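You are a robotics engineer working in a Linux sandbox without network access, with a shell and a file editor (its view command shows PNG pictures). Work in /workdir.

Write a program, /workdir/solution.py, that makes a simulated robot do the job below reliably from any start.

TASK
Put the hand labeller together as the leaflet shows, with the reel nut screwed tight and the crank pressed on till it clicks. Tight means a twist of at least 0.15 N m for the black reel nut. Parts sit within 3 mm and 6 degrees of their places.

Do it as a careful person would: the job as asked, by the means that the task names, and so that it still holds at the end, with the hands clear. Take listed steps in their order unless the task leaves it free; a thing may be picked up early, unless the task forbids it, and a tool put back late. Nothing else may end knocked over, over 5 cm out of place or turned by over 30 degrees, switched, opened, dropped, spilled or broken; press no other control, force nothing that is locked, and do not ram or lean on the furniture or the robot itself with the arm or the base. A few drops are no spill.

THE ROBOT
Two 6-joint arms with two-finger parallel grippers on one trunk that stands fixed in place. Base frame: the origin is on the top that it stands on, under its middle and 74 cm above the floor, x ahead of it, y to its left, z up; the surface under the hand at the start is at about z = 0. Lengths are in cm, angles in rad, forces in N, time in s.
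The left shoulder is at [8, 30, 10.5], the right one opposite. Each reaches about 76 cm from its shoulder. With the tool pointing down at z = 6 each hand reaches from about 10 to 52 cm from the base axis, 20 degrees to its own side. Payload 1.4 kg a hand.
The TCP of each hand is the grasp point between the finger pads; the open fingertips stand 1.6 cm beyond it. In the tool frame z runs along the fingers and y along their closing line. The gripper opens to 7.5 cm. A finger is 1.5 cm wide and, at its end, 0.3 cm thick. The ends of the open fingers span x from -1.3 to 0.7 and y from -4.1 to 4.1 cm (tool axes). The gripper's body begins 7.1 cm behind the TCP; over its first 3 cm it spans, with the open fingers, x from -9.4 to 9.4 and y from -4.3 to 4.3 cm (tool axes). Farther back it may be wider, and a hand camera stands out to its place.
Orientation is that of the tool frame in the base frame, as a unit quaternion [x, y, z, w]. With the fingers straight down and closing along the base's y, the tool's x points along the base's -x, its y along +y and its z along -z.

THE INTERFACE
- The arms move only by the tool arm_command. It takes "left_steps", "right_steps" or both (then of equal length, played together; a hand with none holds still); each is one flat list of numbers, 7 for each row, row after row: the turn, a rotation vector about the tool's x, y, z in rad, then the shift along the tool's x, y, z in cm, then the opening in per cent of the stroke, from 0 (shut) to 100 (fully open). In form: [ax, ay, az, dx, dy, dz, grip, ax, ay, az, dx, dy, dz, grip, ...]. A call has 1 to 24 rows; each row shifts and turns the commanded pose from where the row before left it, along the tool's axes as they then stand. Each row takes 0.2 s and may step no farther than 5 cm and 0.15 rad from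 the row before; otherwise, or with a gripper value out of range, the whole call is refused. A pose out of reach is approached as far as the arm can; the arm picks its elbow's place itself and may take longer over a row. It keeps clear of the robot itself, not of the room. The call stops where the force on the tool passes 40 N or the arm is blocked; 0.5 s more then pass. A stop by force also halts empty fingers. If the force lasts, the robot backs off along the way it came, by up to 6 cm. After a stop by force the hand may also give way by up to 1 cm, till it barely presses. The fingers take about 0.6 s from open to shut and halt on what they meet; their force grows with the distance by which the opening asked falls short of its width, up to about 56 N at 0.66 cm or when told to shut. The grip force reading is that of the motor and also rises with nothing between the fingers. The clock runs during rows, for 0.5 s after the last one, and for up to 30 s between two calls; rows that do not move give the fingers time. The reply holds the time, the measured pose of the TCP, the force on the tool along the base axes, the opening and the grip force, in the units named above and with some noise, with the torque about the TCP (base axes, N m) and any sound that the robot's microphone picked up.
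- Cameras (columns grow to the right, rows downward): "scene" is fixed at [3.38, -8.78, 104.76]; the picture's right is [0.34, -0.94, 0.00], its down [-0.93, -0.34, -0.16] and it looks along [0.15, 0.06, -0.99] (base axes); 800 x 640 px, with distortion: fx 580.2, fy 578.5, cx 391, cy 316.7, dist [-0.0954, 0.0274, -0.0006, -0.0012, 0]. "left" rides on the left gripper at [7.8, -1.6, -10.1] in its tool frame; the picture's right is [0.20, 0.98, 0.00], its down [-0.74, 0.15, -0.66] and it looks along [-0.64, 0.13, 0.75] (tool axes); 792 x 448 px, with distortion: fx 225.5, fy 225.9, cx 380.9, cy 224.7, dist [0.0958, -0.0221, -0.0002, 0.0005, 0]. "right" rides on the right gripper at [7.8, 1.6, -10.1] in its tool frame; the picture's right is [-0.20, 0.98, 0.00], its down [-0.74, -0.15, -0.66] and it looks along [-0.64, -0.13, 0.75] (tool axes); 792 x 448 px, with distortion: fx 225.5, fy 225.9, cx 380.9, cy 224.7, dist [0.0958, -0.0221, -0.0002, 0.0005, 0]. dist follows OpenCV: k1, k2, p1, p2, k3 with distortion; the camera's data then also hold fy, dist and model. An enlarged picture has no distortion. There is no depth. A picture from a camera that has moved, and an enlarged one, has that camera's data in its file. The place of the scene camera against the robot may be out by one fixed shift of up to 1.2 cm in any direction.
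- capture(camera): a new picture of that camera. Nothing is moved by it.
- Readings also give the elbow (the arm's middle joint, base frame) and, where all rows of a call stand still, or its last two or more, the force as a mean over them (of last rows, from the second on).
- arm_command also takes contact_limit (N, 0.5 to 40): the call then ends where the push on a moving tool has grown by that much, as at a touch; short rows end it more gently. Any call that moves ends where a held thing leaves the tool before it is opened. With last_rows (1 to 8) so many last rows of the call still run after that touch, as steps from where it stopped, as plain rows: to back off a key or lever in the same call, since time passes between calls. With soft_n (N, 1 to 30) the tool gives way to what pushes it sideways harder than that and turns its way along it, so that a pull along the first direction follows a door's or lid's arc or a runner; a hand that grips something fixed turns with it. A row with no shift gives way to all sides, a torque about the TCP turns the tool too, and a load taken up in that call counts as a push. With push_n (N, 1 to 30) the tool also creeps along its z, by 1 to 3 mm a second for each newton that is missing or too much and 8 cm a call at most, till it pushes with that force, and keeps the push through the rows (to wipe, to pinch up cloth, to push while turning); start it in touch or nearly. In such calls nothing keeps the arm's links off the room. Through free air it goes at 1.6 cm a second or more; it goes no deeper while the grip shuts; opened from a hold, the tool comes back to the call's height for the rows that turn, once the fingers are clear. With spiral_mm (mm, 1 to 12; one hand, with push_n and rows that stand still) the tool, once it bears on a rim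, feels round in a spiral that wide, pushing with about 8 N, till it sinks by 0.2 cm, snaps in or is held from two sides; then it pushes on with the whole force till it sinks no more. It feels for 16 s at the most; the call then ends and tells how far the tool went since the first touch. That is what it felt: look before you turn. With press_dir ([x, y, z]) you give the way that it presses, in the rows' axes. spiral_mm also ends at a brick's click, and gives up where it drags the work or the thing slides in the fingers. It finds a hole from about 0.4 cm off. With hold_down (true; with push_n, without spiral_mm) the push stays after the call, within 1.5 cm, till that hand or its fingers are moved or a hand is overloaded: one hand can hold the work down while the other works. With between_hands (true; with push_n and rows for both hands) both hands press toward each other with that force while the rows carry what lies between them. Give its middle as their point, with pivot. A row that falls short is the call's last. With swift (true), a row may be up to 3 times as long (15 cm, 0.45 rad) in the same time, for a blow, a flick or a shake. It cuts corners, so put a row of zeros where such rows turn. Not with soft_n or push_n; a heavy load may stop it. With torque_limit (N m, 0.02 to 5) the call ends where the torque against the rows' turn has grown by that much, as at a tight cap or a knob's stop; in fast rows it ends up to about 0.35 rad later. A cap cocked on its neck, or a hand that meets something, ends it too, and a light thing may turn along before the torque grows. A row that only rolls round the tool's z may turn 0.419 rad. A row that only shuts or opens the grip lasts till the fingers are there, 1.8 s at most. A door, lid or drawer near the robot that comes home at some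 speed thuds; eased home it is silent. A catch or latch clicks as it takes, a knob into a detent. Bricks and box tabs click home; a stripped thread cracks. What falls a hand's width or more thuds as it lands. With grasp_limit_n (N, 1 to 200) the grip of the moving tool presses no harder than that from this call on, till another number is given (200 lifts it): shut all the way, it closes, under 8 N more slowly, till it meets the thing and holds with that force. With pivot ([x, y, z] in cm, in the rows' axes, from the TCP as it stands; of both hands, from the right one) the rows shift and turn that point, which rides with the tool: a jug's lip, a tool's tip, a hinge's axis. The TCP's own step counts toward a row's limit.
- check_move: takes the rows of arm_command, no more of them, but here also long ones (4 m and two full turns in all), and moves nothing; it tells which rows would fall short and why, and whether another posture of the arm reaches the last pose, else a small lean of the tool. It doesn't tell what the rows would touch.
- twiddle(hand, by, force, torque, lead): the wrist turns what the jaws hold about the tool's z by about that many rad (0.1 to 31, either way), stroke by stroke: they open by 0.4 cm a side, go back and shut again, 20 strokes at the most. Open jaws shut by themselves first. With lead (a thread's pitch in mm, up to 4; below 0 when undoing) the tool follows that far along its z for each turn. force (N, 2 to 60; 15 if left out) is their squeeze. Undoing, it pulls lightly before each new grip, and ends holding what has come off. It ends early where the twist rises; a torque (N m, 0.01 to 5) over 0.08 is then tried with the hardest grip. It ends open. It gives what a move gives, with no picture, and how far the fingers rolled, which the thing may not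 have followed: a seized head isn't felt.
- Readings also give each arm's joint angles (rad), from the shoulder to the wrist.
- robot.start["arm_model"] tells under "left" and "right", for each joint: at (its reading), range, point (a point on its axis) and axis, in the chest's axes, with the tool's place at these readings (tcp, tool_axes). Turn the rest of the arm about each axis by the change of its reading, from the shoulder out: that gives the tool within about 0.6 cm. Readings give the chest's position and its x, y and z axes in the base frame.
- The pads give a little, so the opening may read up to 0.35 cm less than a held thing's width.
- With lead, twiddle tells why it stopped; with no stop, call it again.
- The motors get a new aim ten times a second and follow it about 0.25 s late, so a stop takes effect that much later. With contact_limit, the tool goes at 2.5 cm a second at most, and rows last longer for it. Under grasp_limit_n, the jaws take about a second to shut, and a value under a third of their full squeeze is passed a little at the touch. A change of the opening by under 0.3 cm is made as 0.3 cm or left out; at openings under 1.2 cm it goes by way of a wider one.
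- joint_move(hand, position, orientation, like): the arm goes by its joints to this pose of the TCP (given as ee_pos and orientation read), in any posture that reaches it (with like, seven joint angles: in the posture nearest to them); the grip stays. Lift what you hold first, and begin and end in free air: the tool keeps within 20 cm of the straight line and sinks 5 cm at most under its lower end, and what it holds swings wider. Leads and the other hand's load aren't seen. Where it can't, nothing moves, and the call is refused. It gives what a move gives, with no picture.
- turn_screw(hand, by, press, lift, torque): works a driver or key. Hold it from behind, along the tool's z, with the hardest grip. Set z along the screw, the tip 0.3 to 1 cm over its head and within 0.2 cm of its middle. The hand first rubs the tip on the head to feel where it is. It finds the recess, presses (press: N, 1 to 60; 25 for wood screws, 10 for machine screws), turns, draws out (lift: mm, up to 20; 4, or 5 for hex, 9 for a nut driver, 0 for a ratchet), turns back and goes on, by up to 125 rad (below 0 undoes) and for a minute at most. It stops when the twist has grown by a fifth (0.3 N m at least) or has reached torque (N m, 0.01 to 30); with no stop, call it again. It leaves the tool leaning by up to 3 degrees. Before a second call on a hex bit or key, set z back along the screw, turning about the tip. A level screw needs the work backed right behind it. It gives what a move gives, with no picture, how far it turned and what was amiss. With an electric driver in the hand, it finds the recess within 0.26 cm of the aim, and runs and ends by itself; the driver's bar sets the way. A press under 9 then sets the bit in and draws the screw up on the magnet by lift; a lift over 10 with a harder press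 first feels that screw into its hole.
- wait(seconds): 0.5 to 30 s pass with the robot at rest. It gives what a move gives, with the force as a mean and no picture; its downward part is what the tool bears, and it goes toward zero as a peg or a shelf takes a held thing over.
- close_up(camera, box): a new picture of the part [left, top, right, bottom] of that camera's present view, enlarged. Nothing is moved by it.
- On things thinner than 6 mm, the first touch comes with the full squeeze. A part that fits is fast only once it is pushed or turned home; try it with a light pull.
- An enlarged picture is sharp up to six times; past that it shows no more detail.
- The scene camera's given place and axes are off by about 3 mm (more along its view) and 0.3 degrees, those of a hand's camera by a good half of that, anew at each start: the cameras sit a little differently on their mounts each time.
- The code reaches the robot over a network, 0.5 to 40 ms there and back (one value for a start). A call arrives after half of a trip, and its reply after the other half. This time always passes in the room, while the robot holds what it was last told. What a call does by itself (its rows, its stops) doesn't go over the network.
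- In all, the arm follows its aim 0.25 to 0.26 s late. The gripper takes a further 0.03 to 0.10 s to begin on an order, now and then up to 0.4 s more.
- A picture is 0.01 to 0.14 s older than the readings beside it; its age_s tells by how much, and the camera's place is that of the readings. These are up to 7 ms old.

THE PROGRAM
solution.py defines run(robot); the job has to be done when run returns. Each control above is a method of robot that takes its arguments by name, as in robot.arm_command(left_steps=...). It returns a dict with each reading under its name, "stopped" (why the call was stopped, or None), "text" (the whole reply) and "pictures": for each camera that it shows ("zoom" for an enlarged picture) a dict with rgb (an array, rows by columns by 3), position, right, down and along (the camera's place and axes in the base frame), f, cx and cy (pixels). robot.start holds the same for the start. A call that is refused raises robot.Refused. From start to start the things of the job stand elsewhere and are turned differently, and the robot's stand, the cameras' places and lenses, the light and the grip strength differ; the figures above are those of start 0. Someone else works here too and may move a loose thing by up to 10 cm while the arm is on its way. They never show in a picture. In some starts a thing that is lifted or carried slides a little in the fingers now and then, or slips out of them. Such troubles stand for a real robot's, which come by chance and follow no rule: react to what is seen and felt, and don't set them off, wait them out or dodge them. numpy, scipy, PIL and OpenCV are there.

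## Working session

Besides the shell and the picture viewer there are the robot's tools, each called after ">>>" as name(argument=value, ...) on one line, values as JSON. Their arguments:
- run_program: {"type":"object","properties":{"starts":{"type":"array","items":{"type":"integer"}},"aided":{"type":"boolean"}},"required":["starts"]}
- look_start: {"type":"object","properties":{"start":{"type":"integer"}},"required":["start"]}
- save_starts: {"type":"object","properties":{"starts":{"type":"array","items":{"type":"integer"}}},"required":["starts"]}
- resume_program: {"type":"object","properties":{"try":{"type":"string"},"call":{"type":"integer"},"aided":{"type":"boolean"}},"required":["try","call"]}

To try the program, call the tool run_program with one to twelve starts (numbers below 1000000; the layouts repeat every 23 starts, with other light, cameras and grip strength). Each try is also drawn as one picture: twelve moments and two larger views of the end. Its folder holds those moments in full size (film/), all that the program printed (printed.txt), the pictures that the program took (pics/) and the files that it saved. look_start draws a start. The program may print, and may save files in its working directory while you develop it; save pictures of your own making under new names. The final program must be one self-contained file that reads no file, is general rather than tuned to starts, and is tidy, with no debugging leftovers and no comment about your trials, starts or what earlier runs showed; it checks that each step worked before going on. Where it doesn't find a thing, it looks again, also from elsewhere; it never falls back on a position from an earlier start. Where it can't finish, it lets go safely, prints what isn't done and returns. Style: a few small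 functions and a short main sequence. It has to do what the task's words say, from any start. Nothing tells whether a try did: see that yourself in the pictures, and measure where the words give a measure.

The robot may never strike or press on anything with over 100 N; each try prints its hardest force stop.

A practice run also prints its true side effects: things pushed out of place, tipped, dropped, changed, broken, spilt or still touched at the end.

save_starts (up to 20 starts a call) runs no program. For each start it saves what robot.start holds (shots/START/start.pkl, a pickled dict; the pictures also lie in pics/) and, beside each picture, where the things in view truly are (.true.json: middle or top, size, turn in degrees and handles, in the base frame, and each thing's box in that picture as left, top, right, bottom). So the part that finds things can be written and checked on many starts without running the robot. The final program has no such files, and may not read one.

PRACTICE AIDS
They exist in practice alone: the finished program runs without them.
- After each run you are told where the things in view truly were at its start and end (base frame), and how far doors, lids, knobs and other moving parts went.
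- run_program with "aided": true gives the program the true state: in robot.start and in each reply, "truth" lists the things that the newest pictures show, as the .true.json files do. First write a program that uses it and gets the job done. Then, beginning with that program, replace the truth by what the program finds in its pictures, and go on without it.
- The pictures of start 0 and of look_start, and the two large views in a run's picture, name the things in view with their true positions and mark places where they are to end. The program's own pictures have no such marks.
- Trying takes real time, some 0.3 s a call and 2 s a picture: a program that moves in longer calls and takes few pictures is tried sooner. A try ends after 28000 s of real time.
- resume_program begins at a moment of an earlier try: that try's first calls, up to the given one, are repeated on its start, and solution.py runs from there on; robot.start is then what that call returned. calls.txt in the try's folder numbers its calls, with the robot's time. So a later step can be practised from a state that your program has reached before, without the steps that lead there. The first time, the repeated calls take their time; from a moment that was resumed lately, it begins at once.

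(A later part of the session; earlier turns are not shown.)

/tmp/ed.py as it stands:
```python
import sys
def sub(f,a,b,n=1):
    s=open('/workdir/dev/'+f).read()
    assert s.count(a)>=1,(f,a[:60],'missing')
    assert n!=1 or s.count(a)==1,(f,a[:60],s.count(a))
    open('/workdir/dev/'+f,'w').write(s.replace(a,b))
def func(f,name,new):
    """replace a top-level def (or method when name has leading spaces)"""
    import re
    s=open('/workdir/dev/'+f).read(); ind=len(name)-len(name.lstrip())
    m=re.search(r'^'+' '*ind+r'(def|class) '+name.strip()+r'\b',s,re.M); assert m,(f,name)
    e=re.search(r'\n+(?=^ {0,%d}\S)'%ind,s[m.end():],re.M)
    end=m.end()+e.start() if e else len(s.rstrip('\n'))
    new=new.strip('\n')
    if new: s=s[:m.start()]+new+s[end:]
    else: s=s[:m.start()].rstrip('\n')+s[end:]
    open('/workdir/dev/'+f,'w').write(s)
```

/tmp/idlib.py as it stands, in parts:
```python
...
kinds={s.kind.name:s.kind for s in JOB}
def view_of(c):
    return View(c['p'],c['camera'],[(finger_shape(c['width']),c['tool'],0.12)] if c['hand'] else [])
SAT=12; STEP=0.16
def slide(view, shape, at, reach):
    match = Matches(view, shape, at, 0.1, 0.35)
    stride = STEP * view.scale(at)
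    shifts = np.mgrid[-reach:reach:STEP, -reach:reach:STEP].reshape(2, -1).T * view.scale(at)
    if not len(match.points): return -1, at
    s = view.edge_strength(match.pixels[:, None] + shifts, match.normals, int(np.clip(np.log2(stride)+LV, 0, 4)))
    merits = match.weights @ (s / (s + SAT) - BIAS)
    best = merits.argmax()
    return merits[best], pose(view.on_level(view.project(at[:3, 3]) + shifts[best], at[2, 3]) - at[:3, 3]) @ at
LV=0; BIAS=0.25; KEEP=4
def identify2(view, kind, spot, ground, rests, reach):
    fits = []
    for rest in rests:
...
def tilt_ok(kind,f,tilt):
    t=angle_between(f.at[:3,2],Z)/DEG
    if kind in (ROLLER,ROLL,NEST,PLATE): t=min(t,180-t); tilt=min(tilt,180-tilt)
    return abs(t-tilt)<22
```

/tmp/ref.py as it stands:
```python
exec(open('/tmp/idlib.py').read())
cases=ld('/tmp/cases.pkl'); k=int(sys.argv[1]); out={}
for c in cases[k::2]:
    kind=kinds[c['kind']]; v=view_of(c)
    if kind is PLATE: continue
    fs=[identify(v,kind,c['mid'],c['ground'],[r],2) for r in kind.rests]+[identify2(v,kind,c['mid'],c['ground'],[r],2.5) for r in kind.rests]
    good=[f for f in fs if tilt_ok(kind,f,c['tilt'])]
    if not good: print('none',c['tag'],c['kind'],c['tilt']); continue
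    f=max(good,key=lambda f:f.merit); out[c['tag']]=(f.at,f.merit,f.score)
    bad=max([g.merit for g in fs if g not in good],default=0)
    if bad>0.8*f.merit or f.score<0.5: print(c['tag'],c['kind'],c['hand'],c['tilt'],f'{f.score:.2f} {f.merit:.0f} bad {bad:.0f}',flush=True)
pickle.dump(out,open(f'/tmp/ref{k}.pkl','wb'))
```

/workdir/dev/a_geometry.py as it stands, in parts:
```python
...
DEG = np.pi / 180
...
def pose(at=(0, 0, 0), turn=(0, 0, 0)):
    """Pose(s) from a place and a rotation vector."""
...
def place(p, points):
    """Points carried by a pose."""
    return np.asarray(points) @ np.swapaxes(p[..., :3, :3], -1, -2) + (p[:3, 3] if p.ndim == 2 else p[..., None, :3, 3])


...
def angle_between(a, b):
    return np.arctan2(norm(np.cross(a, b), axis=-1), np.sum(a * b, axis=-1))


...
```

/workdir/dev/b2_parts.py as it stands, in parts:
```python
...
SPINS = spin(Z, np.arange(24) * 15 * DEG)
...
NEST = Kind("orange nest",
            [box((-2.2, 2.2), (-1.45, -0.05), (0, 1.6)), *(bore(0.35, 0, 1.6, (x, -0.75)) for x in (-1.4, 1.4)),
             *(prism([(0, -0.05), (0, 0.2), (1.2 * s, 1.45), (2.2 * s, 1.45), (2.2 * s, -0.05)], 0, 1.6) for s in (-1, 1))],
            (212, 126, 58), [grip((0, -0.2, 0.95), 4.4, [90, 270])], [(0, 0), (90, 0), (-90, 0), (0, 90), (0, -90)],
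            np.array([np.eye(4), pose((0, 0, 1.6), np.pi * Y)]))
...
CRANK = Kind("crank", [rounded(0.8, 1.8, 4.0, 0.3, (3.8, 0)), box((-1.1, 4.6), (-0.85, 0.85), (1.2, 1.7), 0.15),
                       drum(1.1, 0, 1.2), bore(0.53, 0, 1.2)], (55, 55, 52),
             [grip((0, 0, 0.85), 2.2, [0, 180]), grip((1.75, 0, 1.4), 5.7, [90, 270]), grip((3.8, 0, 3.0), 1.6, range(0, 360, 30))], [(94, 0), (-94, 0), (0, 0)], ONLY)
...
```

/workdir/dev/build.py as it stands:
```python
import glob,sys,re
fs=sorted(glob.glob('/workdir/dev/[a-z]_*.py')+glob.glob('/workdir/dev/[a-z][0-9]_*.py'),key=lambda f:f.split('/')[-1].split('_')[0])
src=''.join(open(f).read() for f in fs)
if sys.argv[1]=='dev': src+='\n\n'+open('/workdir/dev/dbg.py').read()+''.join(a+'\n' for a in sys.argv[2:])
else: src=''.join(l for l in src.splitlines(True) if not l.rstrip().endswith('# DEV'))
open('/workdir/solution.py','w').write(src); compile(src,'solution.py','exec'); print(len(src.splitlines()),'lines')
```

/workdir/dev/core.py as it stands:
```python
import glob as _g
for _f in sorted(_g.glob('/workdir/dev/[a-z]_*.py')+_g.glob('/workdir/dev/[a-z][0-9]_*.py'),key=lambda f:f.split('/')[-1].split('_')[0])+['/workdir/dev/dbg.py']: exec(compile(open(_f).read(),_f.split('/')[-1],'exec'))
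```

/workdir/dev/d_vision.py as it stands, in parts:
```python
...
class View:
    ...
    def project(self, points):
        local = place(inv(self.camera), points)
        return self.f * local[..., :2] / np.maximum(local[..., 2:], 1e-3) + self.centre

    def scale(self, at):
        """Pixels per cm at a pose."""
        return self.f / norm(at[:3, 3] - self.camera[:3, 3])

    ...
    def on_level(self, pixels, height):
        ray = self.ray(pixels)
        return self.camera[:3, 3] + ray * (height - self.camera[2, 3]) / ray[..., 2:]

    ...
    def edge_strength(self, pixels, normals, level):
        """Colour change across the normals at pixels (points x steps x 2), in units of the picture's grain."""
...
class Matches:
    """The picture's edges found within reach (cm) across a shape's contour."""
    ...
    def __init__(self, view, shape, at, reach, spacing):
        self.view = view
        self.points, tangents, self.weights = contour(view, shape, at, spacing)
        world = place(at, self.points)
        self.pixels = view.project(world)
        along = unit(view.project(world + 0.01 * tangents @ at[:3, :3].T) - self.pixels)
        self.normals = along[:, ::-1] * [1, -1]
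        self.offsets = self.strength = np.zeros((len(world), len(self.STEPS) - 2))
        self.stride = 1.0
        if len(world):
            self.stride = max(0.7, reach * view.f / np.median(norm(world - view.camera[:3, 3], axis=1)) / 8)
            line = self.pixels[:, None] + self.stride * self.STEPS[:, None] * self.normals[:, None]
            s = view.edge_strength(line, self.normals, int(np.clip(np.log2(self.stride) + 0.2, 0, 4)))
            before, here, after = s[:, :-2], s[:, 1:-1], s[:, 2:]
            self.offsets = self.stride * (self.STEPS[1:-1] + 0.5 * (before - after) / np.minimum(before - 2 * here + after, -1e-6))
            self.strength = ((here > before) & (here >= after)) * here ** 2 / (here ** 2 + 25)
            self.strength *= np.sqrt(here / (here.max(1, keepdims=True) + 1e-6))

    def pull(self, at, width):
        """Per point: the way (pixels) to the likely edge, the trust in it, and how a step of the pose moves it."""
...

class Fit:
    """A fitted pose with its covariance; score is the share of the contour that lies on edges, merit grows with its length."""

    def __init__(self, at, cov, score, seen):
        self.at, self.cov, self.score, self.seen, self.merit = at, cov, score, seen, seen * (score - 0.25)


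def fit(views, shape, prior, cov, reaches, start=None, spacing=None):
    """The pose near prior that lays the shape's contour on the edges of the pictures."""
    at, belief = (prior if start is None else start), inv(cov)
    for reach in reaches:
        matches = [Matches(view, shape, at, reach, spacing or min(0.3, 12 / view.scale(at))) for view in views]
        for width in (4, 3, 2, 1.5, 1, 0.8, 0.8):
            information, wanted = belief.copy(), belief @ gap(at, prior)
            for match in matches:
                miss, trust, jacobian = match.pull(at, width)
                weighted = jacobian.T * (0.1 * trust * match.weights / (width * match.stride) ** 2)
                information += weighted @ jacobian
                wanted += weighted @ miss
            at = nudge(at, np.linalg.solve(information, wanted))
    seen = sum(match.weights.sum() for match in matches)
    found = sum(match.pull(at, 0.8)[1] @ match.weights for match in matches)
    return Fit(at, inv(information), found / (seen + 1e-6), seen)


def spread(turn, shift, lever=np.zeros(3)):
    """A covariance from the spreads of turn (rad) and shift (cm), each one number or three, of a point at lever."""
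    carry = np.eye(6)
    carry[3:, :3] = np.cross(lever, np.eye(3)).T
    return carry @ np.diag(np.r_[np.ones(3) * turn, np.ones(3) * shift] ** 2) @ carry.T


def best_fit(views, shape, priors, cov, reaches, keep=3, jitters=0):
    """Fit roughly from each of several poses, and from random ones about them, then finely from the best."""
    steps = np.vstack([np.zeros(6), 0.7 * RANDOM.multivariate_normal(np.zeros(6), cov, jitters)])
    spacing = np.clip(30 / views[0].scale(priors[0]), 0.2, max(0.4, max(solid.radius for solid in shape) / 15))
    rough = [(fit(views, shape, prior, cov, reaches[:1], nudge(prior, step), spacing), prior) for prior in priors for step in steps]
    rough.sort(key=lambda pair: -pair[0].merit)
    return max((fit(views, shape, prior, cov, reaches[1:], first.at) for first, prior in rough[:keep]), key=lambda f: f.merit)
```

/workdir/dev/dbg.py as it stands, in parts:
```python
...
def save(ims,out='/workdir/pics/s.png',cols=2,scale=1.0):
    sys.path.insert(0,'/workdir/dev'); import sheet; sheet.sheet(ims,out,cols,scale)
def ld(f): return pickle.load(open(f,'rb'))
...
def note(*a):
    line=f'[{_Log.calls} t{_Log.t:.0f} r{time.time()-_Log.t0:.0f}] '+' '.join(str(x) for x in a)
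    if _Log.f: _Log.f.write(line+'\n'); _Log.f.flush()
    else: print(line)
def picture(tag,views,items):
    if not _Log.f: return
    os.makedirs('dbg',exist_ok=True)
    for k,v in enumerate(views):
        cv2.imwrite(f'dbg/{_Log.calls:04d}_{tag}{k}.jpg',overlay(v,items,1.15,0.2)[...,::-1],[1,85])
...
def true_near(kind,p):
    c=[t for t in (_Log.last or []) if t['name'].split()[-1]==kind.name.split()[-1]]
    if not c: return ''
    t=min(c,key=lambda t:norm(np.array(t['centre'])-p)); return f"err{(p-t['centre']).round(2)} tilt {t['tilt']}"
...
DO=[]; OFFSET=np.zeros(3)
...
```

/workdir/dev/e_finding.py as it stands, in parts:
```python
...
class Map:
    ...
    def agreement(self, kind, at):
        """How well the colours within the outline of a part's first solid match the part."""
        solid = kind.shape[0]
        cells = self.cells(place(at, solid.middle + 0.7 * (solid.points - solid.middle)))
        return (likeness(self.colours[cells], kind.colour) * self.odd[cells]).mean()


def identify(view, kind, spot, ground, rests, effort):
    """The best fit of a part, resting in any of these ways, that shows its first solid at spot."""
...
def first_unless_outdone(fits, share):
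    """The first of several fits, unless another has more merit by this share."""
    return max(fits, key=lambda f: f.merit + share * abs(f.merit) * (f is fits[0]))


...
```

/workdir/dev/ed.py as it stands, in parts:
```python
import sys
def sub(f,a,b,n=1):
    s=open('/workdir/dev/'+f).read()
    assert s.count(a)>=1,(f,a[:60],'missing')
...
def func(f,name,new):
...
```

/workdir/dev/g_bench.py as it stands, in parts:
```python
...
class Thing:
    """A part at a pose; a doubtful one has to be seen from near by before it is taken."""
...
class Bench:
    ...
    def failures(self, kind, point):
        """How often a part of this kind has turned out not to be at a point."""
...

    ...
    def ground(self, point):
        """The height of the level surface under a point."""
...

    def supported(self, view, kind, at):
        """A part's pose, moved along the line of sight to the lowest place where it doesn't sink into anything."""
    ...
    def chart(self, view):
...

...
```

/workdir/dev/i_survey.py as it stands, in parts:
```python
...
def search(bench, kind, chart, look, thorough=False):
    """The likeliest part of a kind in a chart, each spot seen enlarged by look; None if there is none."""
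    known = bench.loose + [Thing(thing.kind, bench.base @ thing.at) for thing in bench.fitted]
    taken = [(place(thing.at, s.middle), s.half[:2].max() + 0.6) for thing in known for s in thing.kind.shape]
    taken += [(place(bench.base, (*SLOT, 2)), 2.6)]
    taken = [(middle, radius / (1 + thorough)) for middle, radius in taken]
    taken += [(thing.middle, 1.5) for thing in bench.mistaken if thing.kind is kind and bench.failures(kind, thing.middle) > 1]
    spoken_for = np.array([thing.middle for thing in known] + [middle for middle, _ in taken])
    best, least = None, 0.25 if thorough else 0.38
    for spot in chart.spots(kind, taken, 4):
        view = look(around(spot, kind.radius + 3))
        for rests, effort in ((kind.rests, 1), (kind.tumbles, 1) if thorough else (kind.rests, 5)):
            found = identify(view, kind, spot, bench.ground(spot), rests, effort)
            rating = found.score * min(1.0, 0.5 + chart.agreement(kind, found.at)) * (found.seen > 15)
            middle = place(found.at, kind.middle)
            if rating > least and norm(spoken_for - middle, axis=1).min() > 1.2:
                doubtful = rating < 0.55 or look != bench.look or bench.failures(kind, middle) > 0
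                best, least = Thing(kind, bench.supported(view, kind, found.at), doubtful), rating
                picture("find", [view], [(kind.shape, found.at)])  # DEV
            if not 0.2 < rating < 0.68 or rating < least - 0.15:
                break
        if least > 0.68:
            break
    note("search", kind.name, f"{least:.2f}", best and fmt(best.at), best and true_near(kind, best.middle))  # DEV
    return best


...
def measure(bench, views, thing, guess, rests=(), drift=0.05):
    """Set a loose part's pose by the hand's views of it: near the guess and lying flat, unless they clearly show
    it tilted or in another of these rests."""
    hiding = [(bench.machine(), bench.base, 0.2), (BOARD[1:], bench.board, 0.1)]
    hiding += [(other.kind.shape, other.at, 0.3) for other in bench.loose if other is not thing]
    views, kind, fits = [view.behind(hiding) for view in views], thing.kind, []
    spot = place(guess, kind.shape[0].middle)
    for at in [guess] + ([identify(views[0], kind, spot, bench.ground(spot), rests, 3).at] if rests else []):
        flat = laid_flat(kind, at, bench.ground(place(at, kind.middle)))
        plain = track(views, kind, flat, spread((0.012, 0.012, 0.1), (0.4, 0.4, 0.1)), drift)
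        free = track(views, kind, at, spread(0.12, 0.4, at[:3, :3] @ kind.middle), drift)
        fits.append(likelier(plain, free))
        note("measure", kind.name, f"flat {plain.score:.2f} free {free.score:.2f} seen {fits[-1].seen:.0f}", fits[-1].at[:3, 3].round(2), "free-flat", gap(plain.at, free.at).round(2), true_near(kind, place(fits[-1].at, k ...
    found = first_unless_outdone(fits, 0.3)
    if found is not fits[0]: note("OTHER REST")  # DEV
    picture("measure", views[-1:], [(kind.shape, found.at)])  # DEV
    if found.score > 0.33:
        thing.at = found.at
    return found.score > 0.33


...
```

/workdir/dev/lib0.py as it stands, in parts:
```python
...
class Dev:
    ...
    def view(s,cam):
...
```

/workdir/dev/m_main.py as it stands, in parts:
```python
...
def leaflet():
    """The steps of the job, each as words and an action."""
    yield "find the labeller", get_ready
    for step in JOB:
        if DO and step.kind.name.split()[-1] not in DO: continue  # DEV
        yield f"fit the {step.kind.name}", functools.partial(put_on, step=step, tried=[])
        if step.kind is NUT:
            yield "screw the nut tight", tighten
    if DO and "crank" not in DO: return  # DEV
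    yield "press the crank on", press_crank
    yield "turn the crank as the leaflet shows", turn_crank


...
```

View /workdir/pics/s.png

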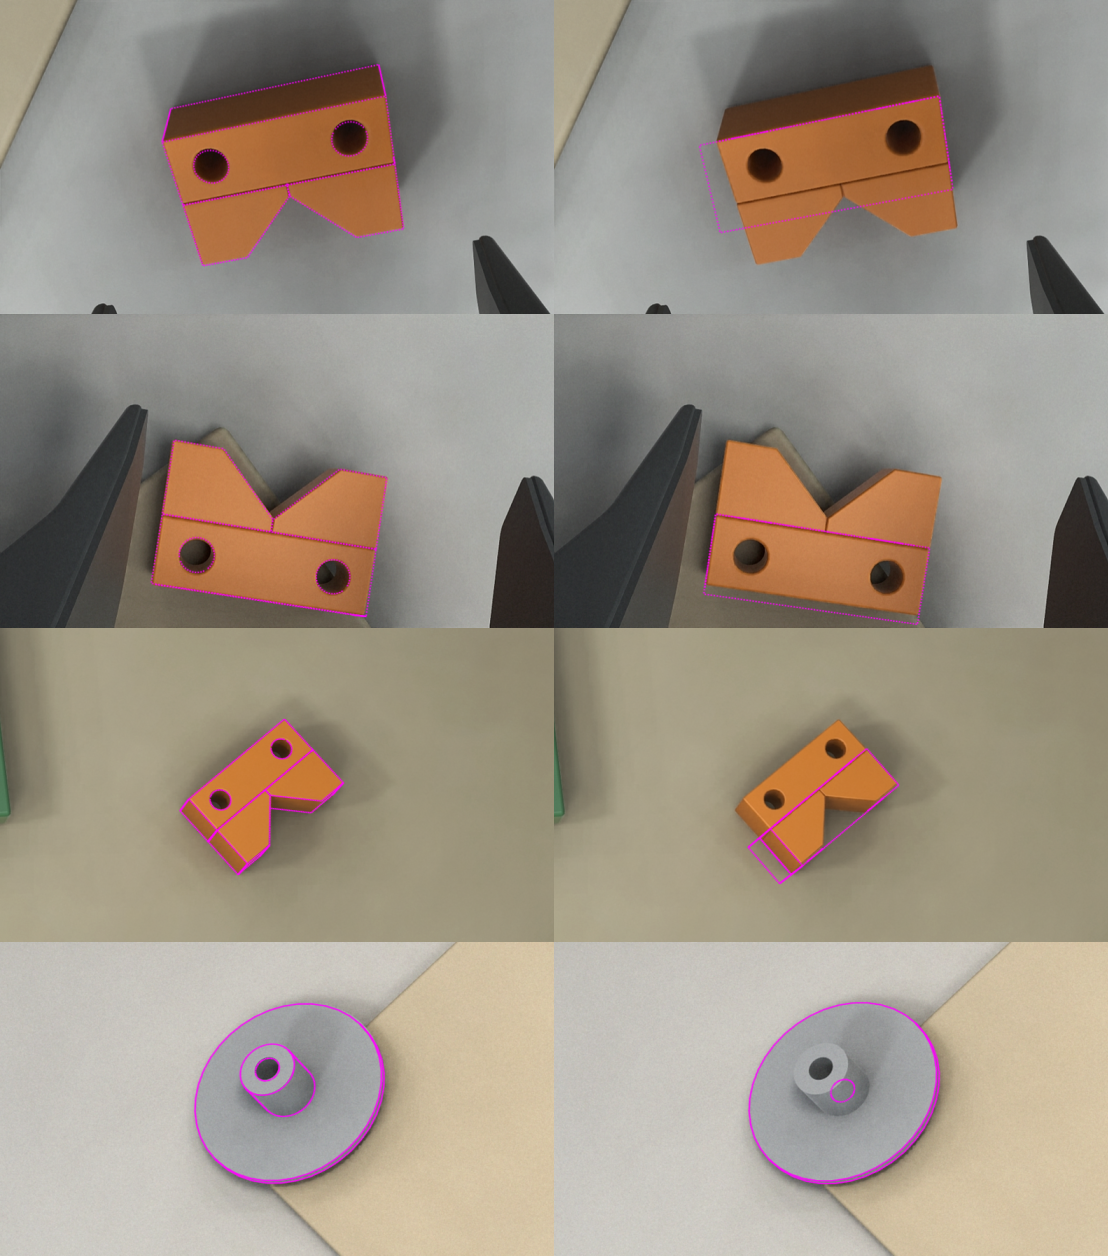

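```bash
cd /workdir && cat > /tmp/e1.py <<'E'
exec(open('/workdir/dev/ed.py').read())
func('d_vision.py','Fit','''
class Fit:
    """A fitted pose with its covariance; score is the share of the contour that lies on edges, merit grows with its length."""

    def __init__(self, at, cov, matches):
        trust = np.concatenate([match.pull(at, 0.8)[1] for match in matches])
        weights = np.concatenate([match.weights for match in matches])
        self.at, self.cov, self.seen = at, cov, weights.sum()
        self.score = trust @ weights / (self.seen + 1e-6)
        self.merit = (trust - 0.25) @ np.concatenate([match.lengths for match in matches])
''')
sub('d_vision.py','''    seen = sum(match.weights.sum() for match in matches)
    found = sum(match.pull(at, 0.8)[1] @ match.weights for match in matches)
    return Fit(at, inv(information), found / (seen + 1e-6), seen)
''','''    return Fit(at, inv(information), matches)
''')
sub('d_vision.py','''        self.offsets = self.strength = np.zeros''','''        cells = (self.pixels // (1.5 * spacing * view.scale(at))) @ (1, 1j)
        _, cell, crowd = np.unique(cells, return_inverse=True, return_counts=True)
        self.lengths = self.weights / crowd[cell]  # edges that fall together in the picture count once
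        self.offsets = self.strength = np.zeros''')
E
python3 /tmp/e1.py && sed -i 's/merits = match.weights @/merits = match.lengths @/' /tmp/idlib.py && sed -i "s/    fs=\[identify(v,kind,c\['mid'\]/    if kind is CRANK and c['hand']: c['mid']=c['mid']+0; fs=[identify2(v,kind,c['mid'],c['ground'],[r],4.5) for r in kind.rests]\n    else: fs=[identify(v,kind,c['mid']/" /tmp/ref.py && export OMP_NUM_THREADS=1 OPENBLAS_NUM_THREADS=1; time (python3 /tmp/ref.py 0 > /tmp/a.txt 2>&1 & python3 /tmp/ref.py 1 > /tmp/b.txt 2>&1; wait); cat /tmp/a.txt /tmp/b.txt | sort -k2
```

```text
027_start6:36 blue spool False 17 0.38 12 bad 14
027_start0:43 crank False 114 0.45 13 bad 3
022_start0:43 crank False 114 0.47 12 bad 2
025_start0:41 crank False 114 0.49 13 bad 3
022_start5:43 crank False 98 0.43 13 bad 0
025_start5:46 crank False 98 0.43 13 bad 1
025_start9:1489 crank True 0 0.33 5 bad 4
027_start9:853 crank True 0 0.35 6 bad 5
025_start0:658 crank True 113 0.48 15 bad 2
025_start4:1697 crank True 94 0.25 1 bad -1
027_start0:492 crank True 94 0.31 4 bad -0
025_start0:677 crank True 94 0.35 5 bad -4
025_start5:596 crank True 94 0.35 6 bad 7
022_start2:550 crank True 94 0.47 16 bad 1
022_start5:456 crank True 97 0.48 18 bad 4
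025_start5:564 crank True 97 0.48 20 bad 1
027_start4:40 grey hub False 11 0.52 30 bad 26
025_start4:45 grey hub False 11 0.52 30 bad 27
027_start4:34 red cover False 0 0.74 50 bad 41
025_start4:36 red cover False 0 0.75 52 bad 42
real	2m5.365s
user	3m59.516s
sys	0m4.697s
```

```bash
cd /workdir && cat > /tmp/ref2.py <<'E'
exec(open('/tmp/idlib.py').read())
cases=ld('/tmp/cases.pkl'); k=int(sys.argv[1]); out=ld(f'/tmp/ref{k}.pkl')
for c in cases[k::2]:
    kind=kinds[c['kind']]; v=view_of(c)
    if not (kind is CRANK and c['hand'] or c['tag']=='027_start6:36'): continue
    fs=[]
    if kind is CRANK:
        rests=[r for r in kind.rests if (abs(r[2,2])>.9)==(c['tilt']<45)]
        for r in rests:
            poses=SPINS@r; poses[:,:3,3]=c['origin']
            fs.append(best_fit([v],kind.shape,poses,spread(0.2,0.3),(0.8,0.5,0.25,0.12),6,3))
    else: fs=[identify(v,kind,c['mid'],c['ground'],kind.rests[:1],8)]
    f=max(fs,key=lambda f:f.merit); out[c['tag']]=(f.at,f.merit,f.score)
    print(c['tag'],c['kind'],c['hand'],c['tilt'],f'{f.score:.2f} {f.merit:.0f}',tilt_ok(kind,f,c['tilt']),flush=True)
pickle.dump(out,open(f'/tmp/ref{k}.pkl','wb'))
E
cat > /tmp/bench.py <<'E'
exec(open('/tmp/idlib.py').read())
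import collections
cases=ld('/tmp/cases.pkl'); ref={**ld('/tmp/ref0.pkl'),**ld('/tmp/ref1.pkl')}
exec(sys.argv[1])
rng=np.random.default_rng(0); res=collections.defaultdict(list); t=time.time(); n=collections.Counter()
for c in cases:
    if c['tag'] not in ref: continue
    kind=kinds[c['kind']]; key=(kind.name.split()[-1],c['hand']); at,merit,score=ref[c['tag']]; n[key]+=1
    a=rng.uniform(0,7); off=(1.5 if c['hand'] else 0.6)*np.array([np.cos(a),np.sin(a),0])*rng.uniform(.3,1)
    if n[key]>7 and kind not in (NEST,CRANK) and c['tilt']<5: continue
    v=view_of(c); spot=place(at,kind.shape[0].middle)+off
    f=M(v,kind,spot,c['ground'],kind.rests,c['hand'])
    res[key].append(tilt_ok(kind,f,c['tilt']) and f.merit>0.75*merit)
print(sys.argv[1],f'\n  {time.time()-t:.0f}s',' '.join(f"{k[0]}{'H' if k[1] else 'S'}:{len(r)-sum(r)}/{len(r)}" for k,r in sorted(res.items()) if sum(r)<len(r)),'TOTAL',sum(len(r)-sum(r) for r in res.values()),sum(map(len,res.values())))
E
export OMP_NUM_THREADS=1 OPENBLAS_NUM_THREADS=1; (python3 /tmp/ref2.py 0 > /tmp/a.txt 2>&1 & python3 /tmp/ref2.py 1 > /tmp/b.txt 2>&1; wait); cat /tmp/a.txt /tmp/b.txt | sort -k2
(python3 /tmp/bench.py "M=lambda v,k,s,g,r,h:identify(v,k,s,g,r,1)"; python3 /tmp/bench.py "M=lambda v,k,s,g,r,h:identify(v,k,s,g,r,3)") > /tmp/a.txt 2>&1 & python3 /tmp/bench.py "M=lambda v,k,s,g,r,h:identify2(v,k,s,g,r,2 if h else 1.3)"; wait; cat /tmp/a.txt
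```

```text
027_start6:36 blue spool False 17 0.53 22 True
025_start9:1489 crank True 0 0.59 21 True
027_start9:853 crank True 0 0.60 21 True
025_start0:658 crank True 113 0.67 31 True
027_start0:473 crank True 113 0.71 38 True
025_start0:677 crank True 94 0.54 19 True
025_start4:1697 crank True 94 0.54 19 True
022_start2:550 crank True 94 0.54 20 True
027_start0:492 crank True 94 0.60 22 True
027_start6:450 crank True 94 0.63 22 True
022_start3:398 crank True 94 0.63 24 True
027_start4:554 crank True 94 0.64 27 True
025_start5:596 crank True 94 0.68 26 True
022_start5:456 crank True 97 0.49 20 True
025_start5:564 crank True 97 0.54 22 True
M=lambda v,k,s,g,r,h:identify2(v,k,s,g,r,2 if h else 1.3) 
  87s crankS:2/11 crankH:2/14 drumS:1/7 nutH:1/7 rollerH:1/11 spoolS:1/8 TOTAL 8 168
M=lambda v,k,s,g,r,h:identify(v,k,s,g,r,1) 
  73s crankS:3/11 crankH:9/14 nestH:11/21 rollerH:4/11 spoolS:1/8 TOTAL 28 168
M=lambda v,k,s,g,r,h:identify(v,k,s,g,r,3) 
  141s crankS:1/11 crankH:8/14 nestH:9/21 rollerH:1/11 spoolS:1/8 TOTAL 20 168
```

```bash
cd /workdir && export OMP_NUM_THREADS=1 OPENBLAS_NUM_THREADS=1; M="M=lambda v,k,s,g,r,h:identify2(v,k,s,g,r,2 if h else 1.3)"; (for p in "SAT=30" "LV=-1;SAT=12" "SAT=60;BIAS=.1"; do python3 /tmp/bench.py "$p;$M"; done) > /tmp/a.txt 2>&1 & (for p in "KEEP=8" "LV=-1;SAT=30;BIAS=.1" "STEP=.11;SAT=25;BIAS=.1"; do python3 /tmp/bench.py "$p;$M"; done) > /tmp/b.txt 2>&1; wait; cat /tmp/a.txt /tmp/b.txt | sed 's/M=lambda.*//'
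```

```text
SAT=30;
  82s crankH:5/14 drumS:1/7 nestH:2/21 nutH:1/7 rollerH:1/11 spoolS:1/8 TOTAL 11 168
LV=-1;SAT=12;
  83s crankS:1/11 crankH:3/14 drumS:1/7 hubS:1/8 nutH:1/7 rollerH:1/11 spoolS:1/8 TOTAL 9 168
SAT=60;BIAS=.1;
  86s crankH:5/14 drumS:1/7 hubS:1/8 nutH:1/7 rollerH:1/11 spoolS:1/8 TOTAL 10 168
KEEP=8;
  90s crankS:2/11 crankH:2/14 drumS:1/7 nutH:1/7 rollerH:1/11 spoolS:1/8 TOTAL 8 168
LV=-1;SAT=30;BIAS=.1;
  86s crankH:3/14 drumS:1/7 hubS:1/8 nutH:1/7 rollerH:1/11 spoolS:1/8 TOTAL 8 168
STEP=.11;SAT=25;BIAS=.1;
  114s crankS:1/11 crankH:3/14 hubS:1/8 rollerH:1/11 spoolS:1/8 TOTAL 7 168
```

```bash
cd /workdir && export OMP_NUM_THREADS=1 OPENBLAS_NUM_THREADS=1; cat >> /tmp/bench.py <<'E'
if bad: save(bad[:12],cols=4,scale=.42)
E
sed -i 's/^rng=np.random/bad=[]; rng=np.random/' /tmp/bench.py; sed -i 's/^    res\[key\].append(\(.*\))$/    ok=\1; res[key].append(ok)\n    if not ok and len(sys.argv)>2: print(c["tag"],key,c["tilt"],f"{f.score:.2f} {f.merit:.0f} vs {score:.2f} {merit:.0f}"); im=overlay(v,[(kind.shape,f.at),(kind.shape,at)],1.2,0.06); bad.append(cv2.resize(im,(792,448)) if c["hand"] else im[96:544,4:796])/' /tmp/bench.py; python3 /tmp/bench.py "LV=-.5;M=lambda v,k,s,g,r,h:identify2(v,k,s,g,r,2 if h else 1.3)" 1
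```

```text
022_start2:51 ('roller', True) 0 0.53 14 vs 0.64 23
022_start2:332 ('nut', True) 0 0.44 11 vs 0.52 16
022_start2:41 ('crank', False) 94 0.43 12 vs 0.54 17
025_start0:658 ('crank', True) 113 0.48 15 vs 0.67 31
025_start5:44 ('drum', False) 0 0.65 32 vs 0.77 45
025_start5:46 ('crank', False) 98 0.37 9 vs 0.43 13
027_start4:40 ('hub', False) 11 0.65 30 vs 0.52 30
027_start6:36 ('spool', False) 17 0.41 14 vs 0.53 22
027_start9:853 ('crank', True) 0 0.50 14 vs 0.60 21
LV=-.5;M=lambda v,k,s,g,r,h:identify2(v,k,s,g,r,2 if h else 1.3) 
  90s crankS:2/11 crankH:2/14 drumS:1/7 hubS:1/8 nutH:1/7 rollerH:1/11 spoolS:1/8 TOTAL 9 168
```

View /workdir/pics/s.png

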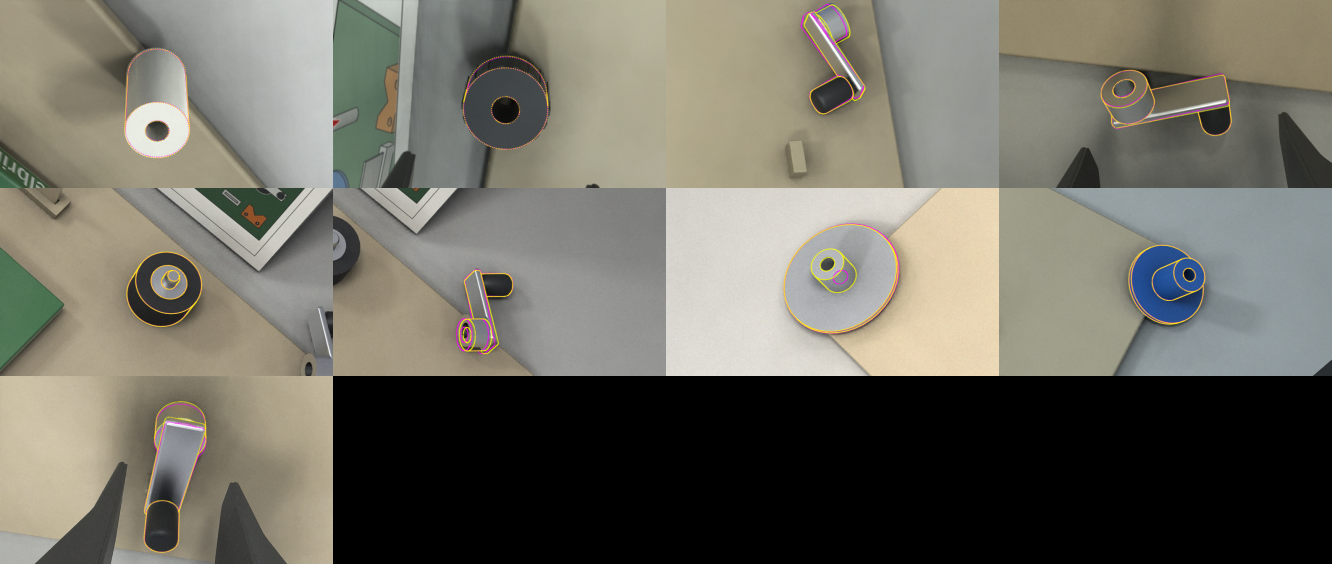

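```bash
cd /workdir && cat > /tmp/e1.py <<'E'
exec(open('/workdir/dev/ed.py').read())
sub('d_vision.py','''def best_fit(views''','''def slide(view, shape, at, reach):
    """The merit and pose of a shape at the place, on its level and within reach (cm), where it meets most edges."""
    match, stride = Matches(view, shape, at, 0.1, 0.35), 0.16 * view.scale(at)
    if not len(match.points):
        return -np.inf, at
    shifts = np.mgrid[-reach:reach:0.16, -reach:reach:0.16].reshape(2, -1).T * view.scale(at)
    strength = view.edge_strength(match.pixels[:, None] + shifts, match.normals, int(np.clip(np.log2(stride) - 0.5, 0, 4)))
    merits = match.lengths @ (strength / (strength + 12) - 0.25)
    return merits.max(), pose(view.on_level(view.project(at[:3, 3]) + shifts[merits.argmax()], at[2, 3]) - at[:3, 3]) @ at


def best_fit(views''')
func('e_finding.py','identify','''
def identify(view, kind, spot, ground, rests, reach):
    """The best fit of a part, resting in any of these ways, that shows its first solid within reach of spot."""
    fits = []
    for rest in rests:
        upright = kind.round and abs(rest[2, 2]) > 0.99
        poses = SPINS[:1 if upright else None] @ rest
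        middles = place(poses, kind.shape[0].middle[None])[:, 0]
        poses[:, :3, 3] += view.on_level(view.project(spot), ground + middles[0, 2]) - middles
        slid = sorted((slide(view, kind.shape, at, reach) for at in poses), key=lambda pair: -pair[0])[:4]
        fits.append(best_fit([view], kind.shape, [at for _, at in slid], spread(0.2, 0.45), (0.7, 0.4, 0.25, 0.15, 0.12),
                             jitters=14 if upright else 2))
    return first_unless_outdone(fits, 0.15)
''')
sub('i_survey.py','''        for rests, effort in ((kind.rests, 1), (kind.tumbles, 1) if thorough else (kind.rests, 5)):
            found = identify(view, kind, spot, bench.ground(spot), rests, effort)
            rating = found.score * min(1.0, 0.5 + chart.agreement(kind, found.at)) * (found.seen > 15)
            middle = place(found.at, kind.middle)
            if rating > least and norm(spoken_for - middle, axis=1).min() > 1.2:
                doubtful = rating < 0.55 or look != bench.look or bench.failures(kind, middle) > 0
                best, least = Thing(kind, bench.supported(view, kind, found.at), doubtful), rating
                picture("find", [view], [(kind.shape, found.at)])  # DEV
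            if not 0.2 < rating < 0.68 or rating < least - 0.15:
                break
''','''        found = identify(view, kind, spot, bench.ground(spot), kind.rests + kind.tumbles * thorough, 1.3)
        rating = found.score * min(1.0, 0.5 + chart.agreement(kind, found.at)) * (found.seen > 15)
        middle = place(found.at, kind.middle)
        note("  spot", kind.name, spot[:2], f"score {found.score:.2f} merit {found.merit:.0f} rating {rating:.2f} tilt {angle_between(found.at[:3, 2], Z) / DEG:.0f}", true_near(kind, middle))  # DEV
        if rating > least and norm(spoken_for - middle, axis=1).min() > 1.2:
            doubtful = rating < 0.55 or look != bench.look or bench.failures(kind, middle) > 0
            best, least = Thing(kind, bench.supported(view, kind, found.at), doubtful), rating
            picture("find", [view], [(kind.shape, found.at)])  # DEV
''')
sub('i_survey.py','bench.ground(spot), rests, 3).at]','bench.ground(spot), rests, 2.2).at]')
sub('m_main.py','''    yield "find the labeller", get_ready
''','''    yield "find the labeller", get_ready
    if DO == ["survey"]: yield "survey", update  # DEV
''')
E
python3 /tmp/e1.py; export OMP_NUM_THREADS=1 OPENBLAS_NUM_THREADS=1;  sed -i 's/^def slide/def slide_old/' /tmp/idlib.py; python3 /tmp/bench.py "M=lambda v,k,s,g,r,h:identify(v,k,s,g,r,2.2 if h else 1.3)" 1; python3 dev/build.py dev "DO=['survey']"
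```

```text
027_start6:36 ('spool', False) 17 0.49 14 vs 0.53 22
027_start9:853 ('crank', True) 0 0.50 14 vs 0.60 21
M=lambda v,k,s,g,r,h:identify(v,k,s,g,r,2.2 if h else 1.3) 
  102s crankH:1/14 spoolS:1/8 TOTAL 2 168
1876 lines
```

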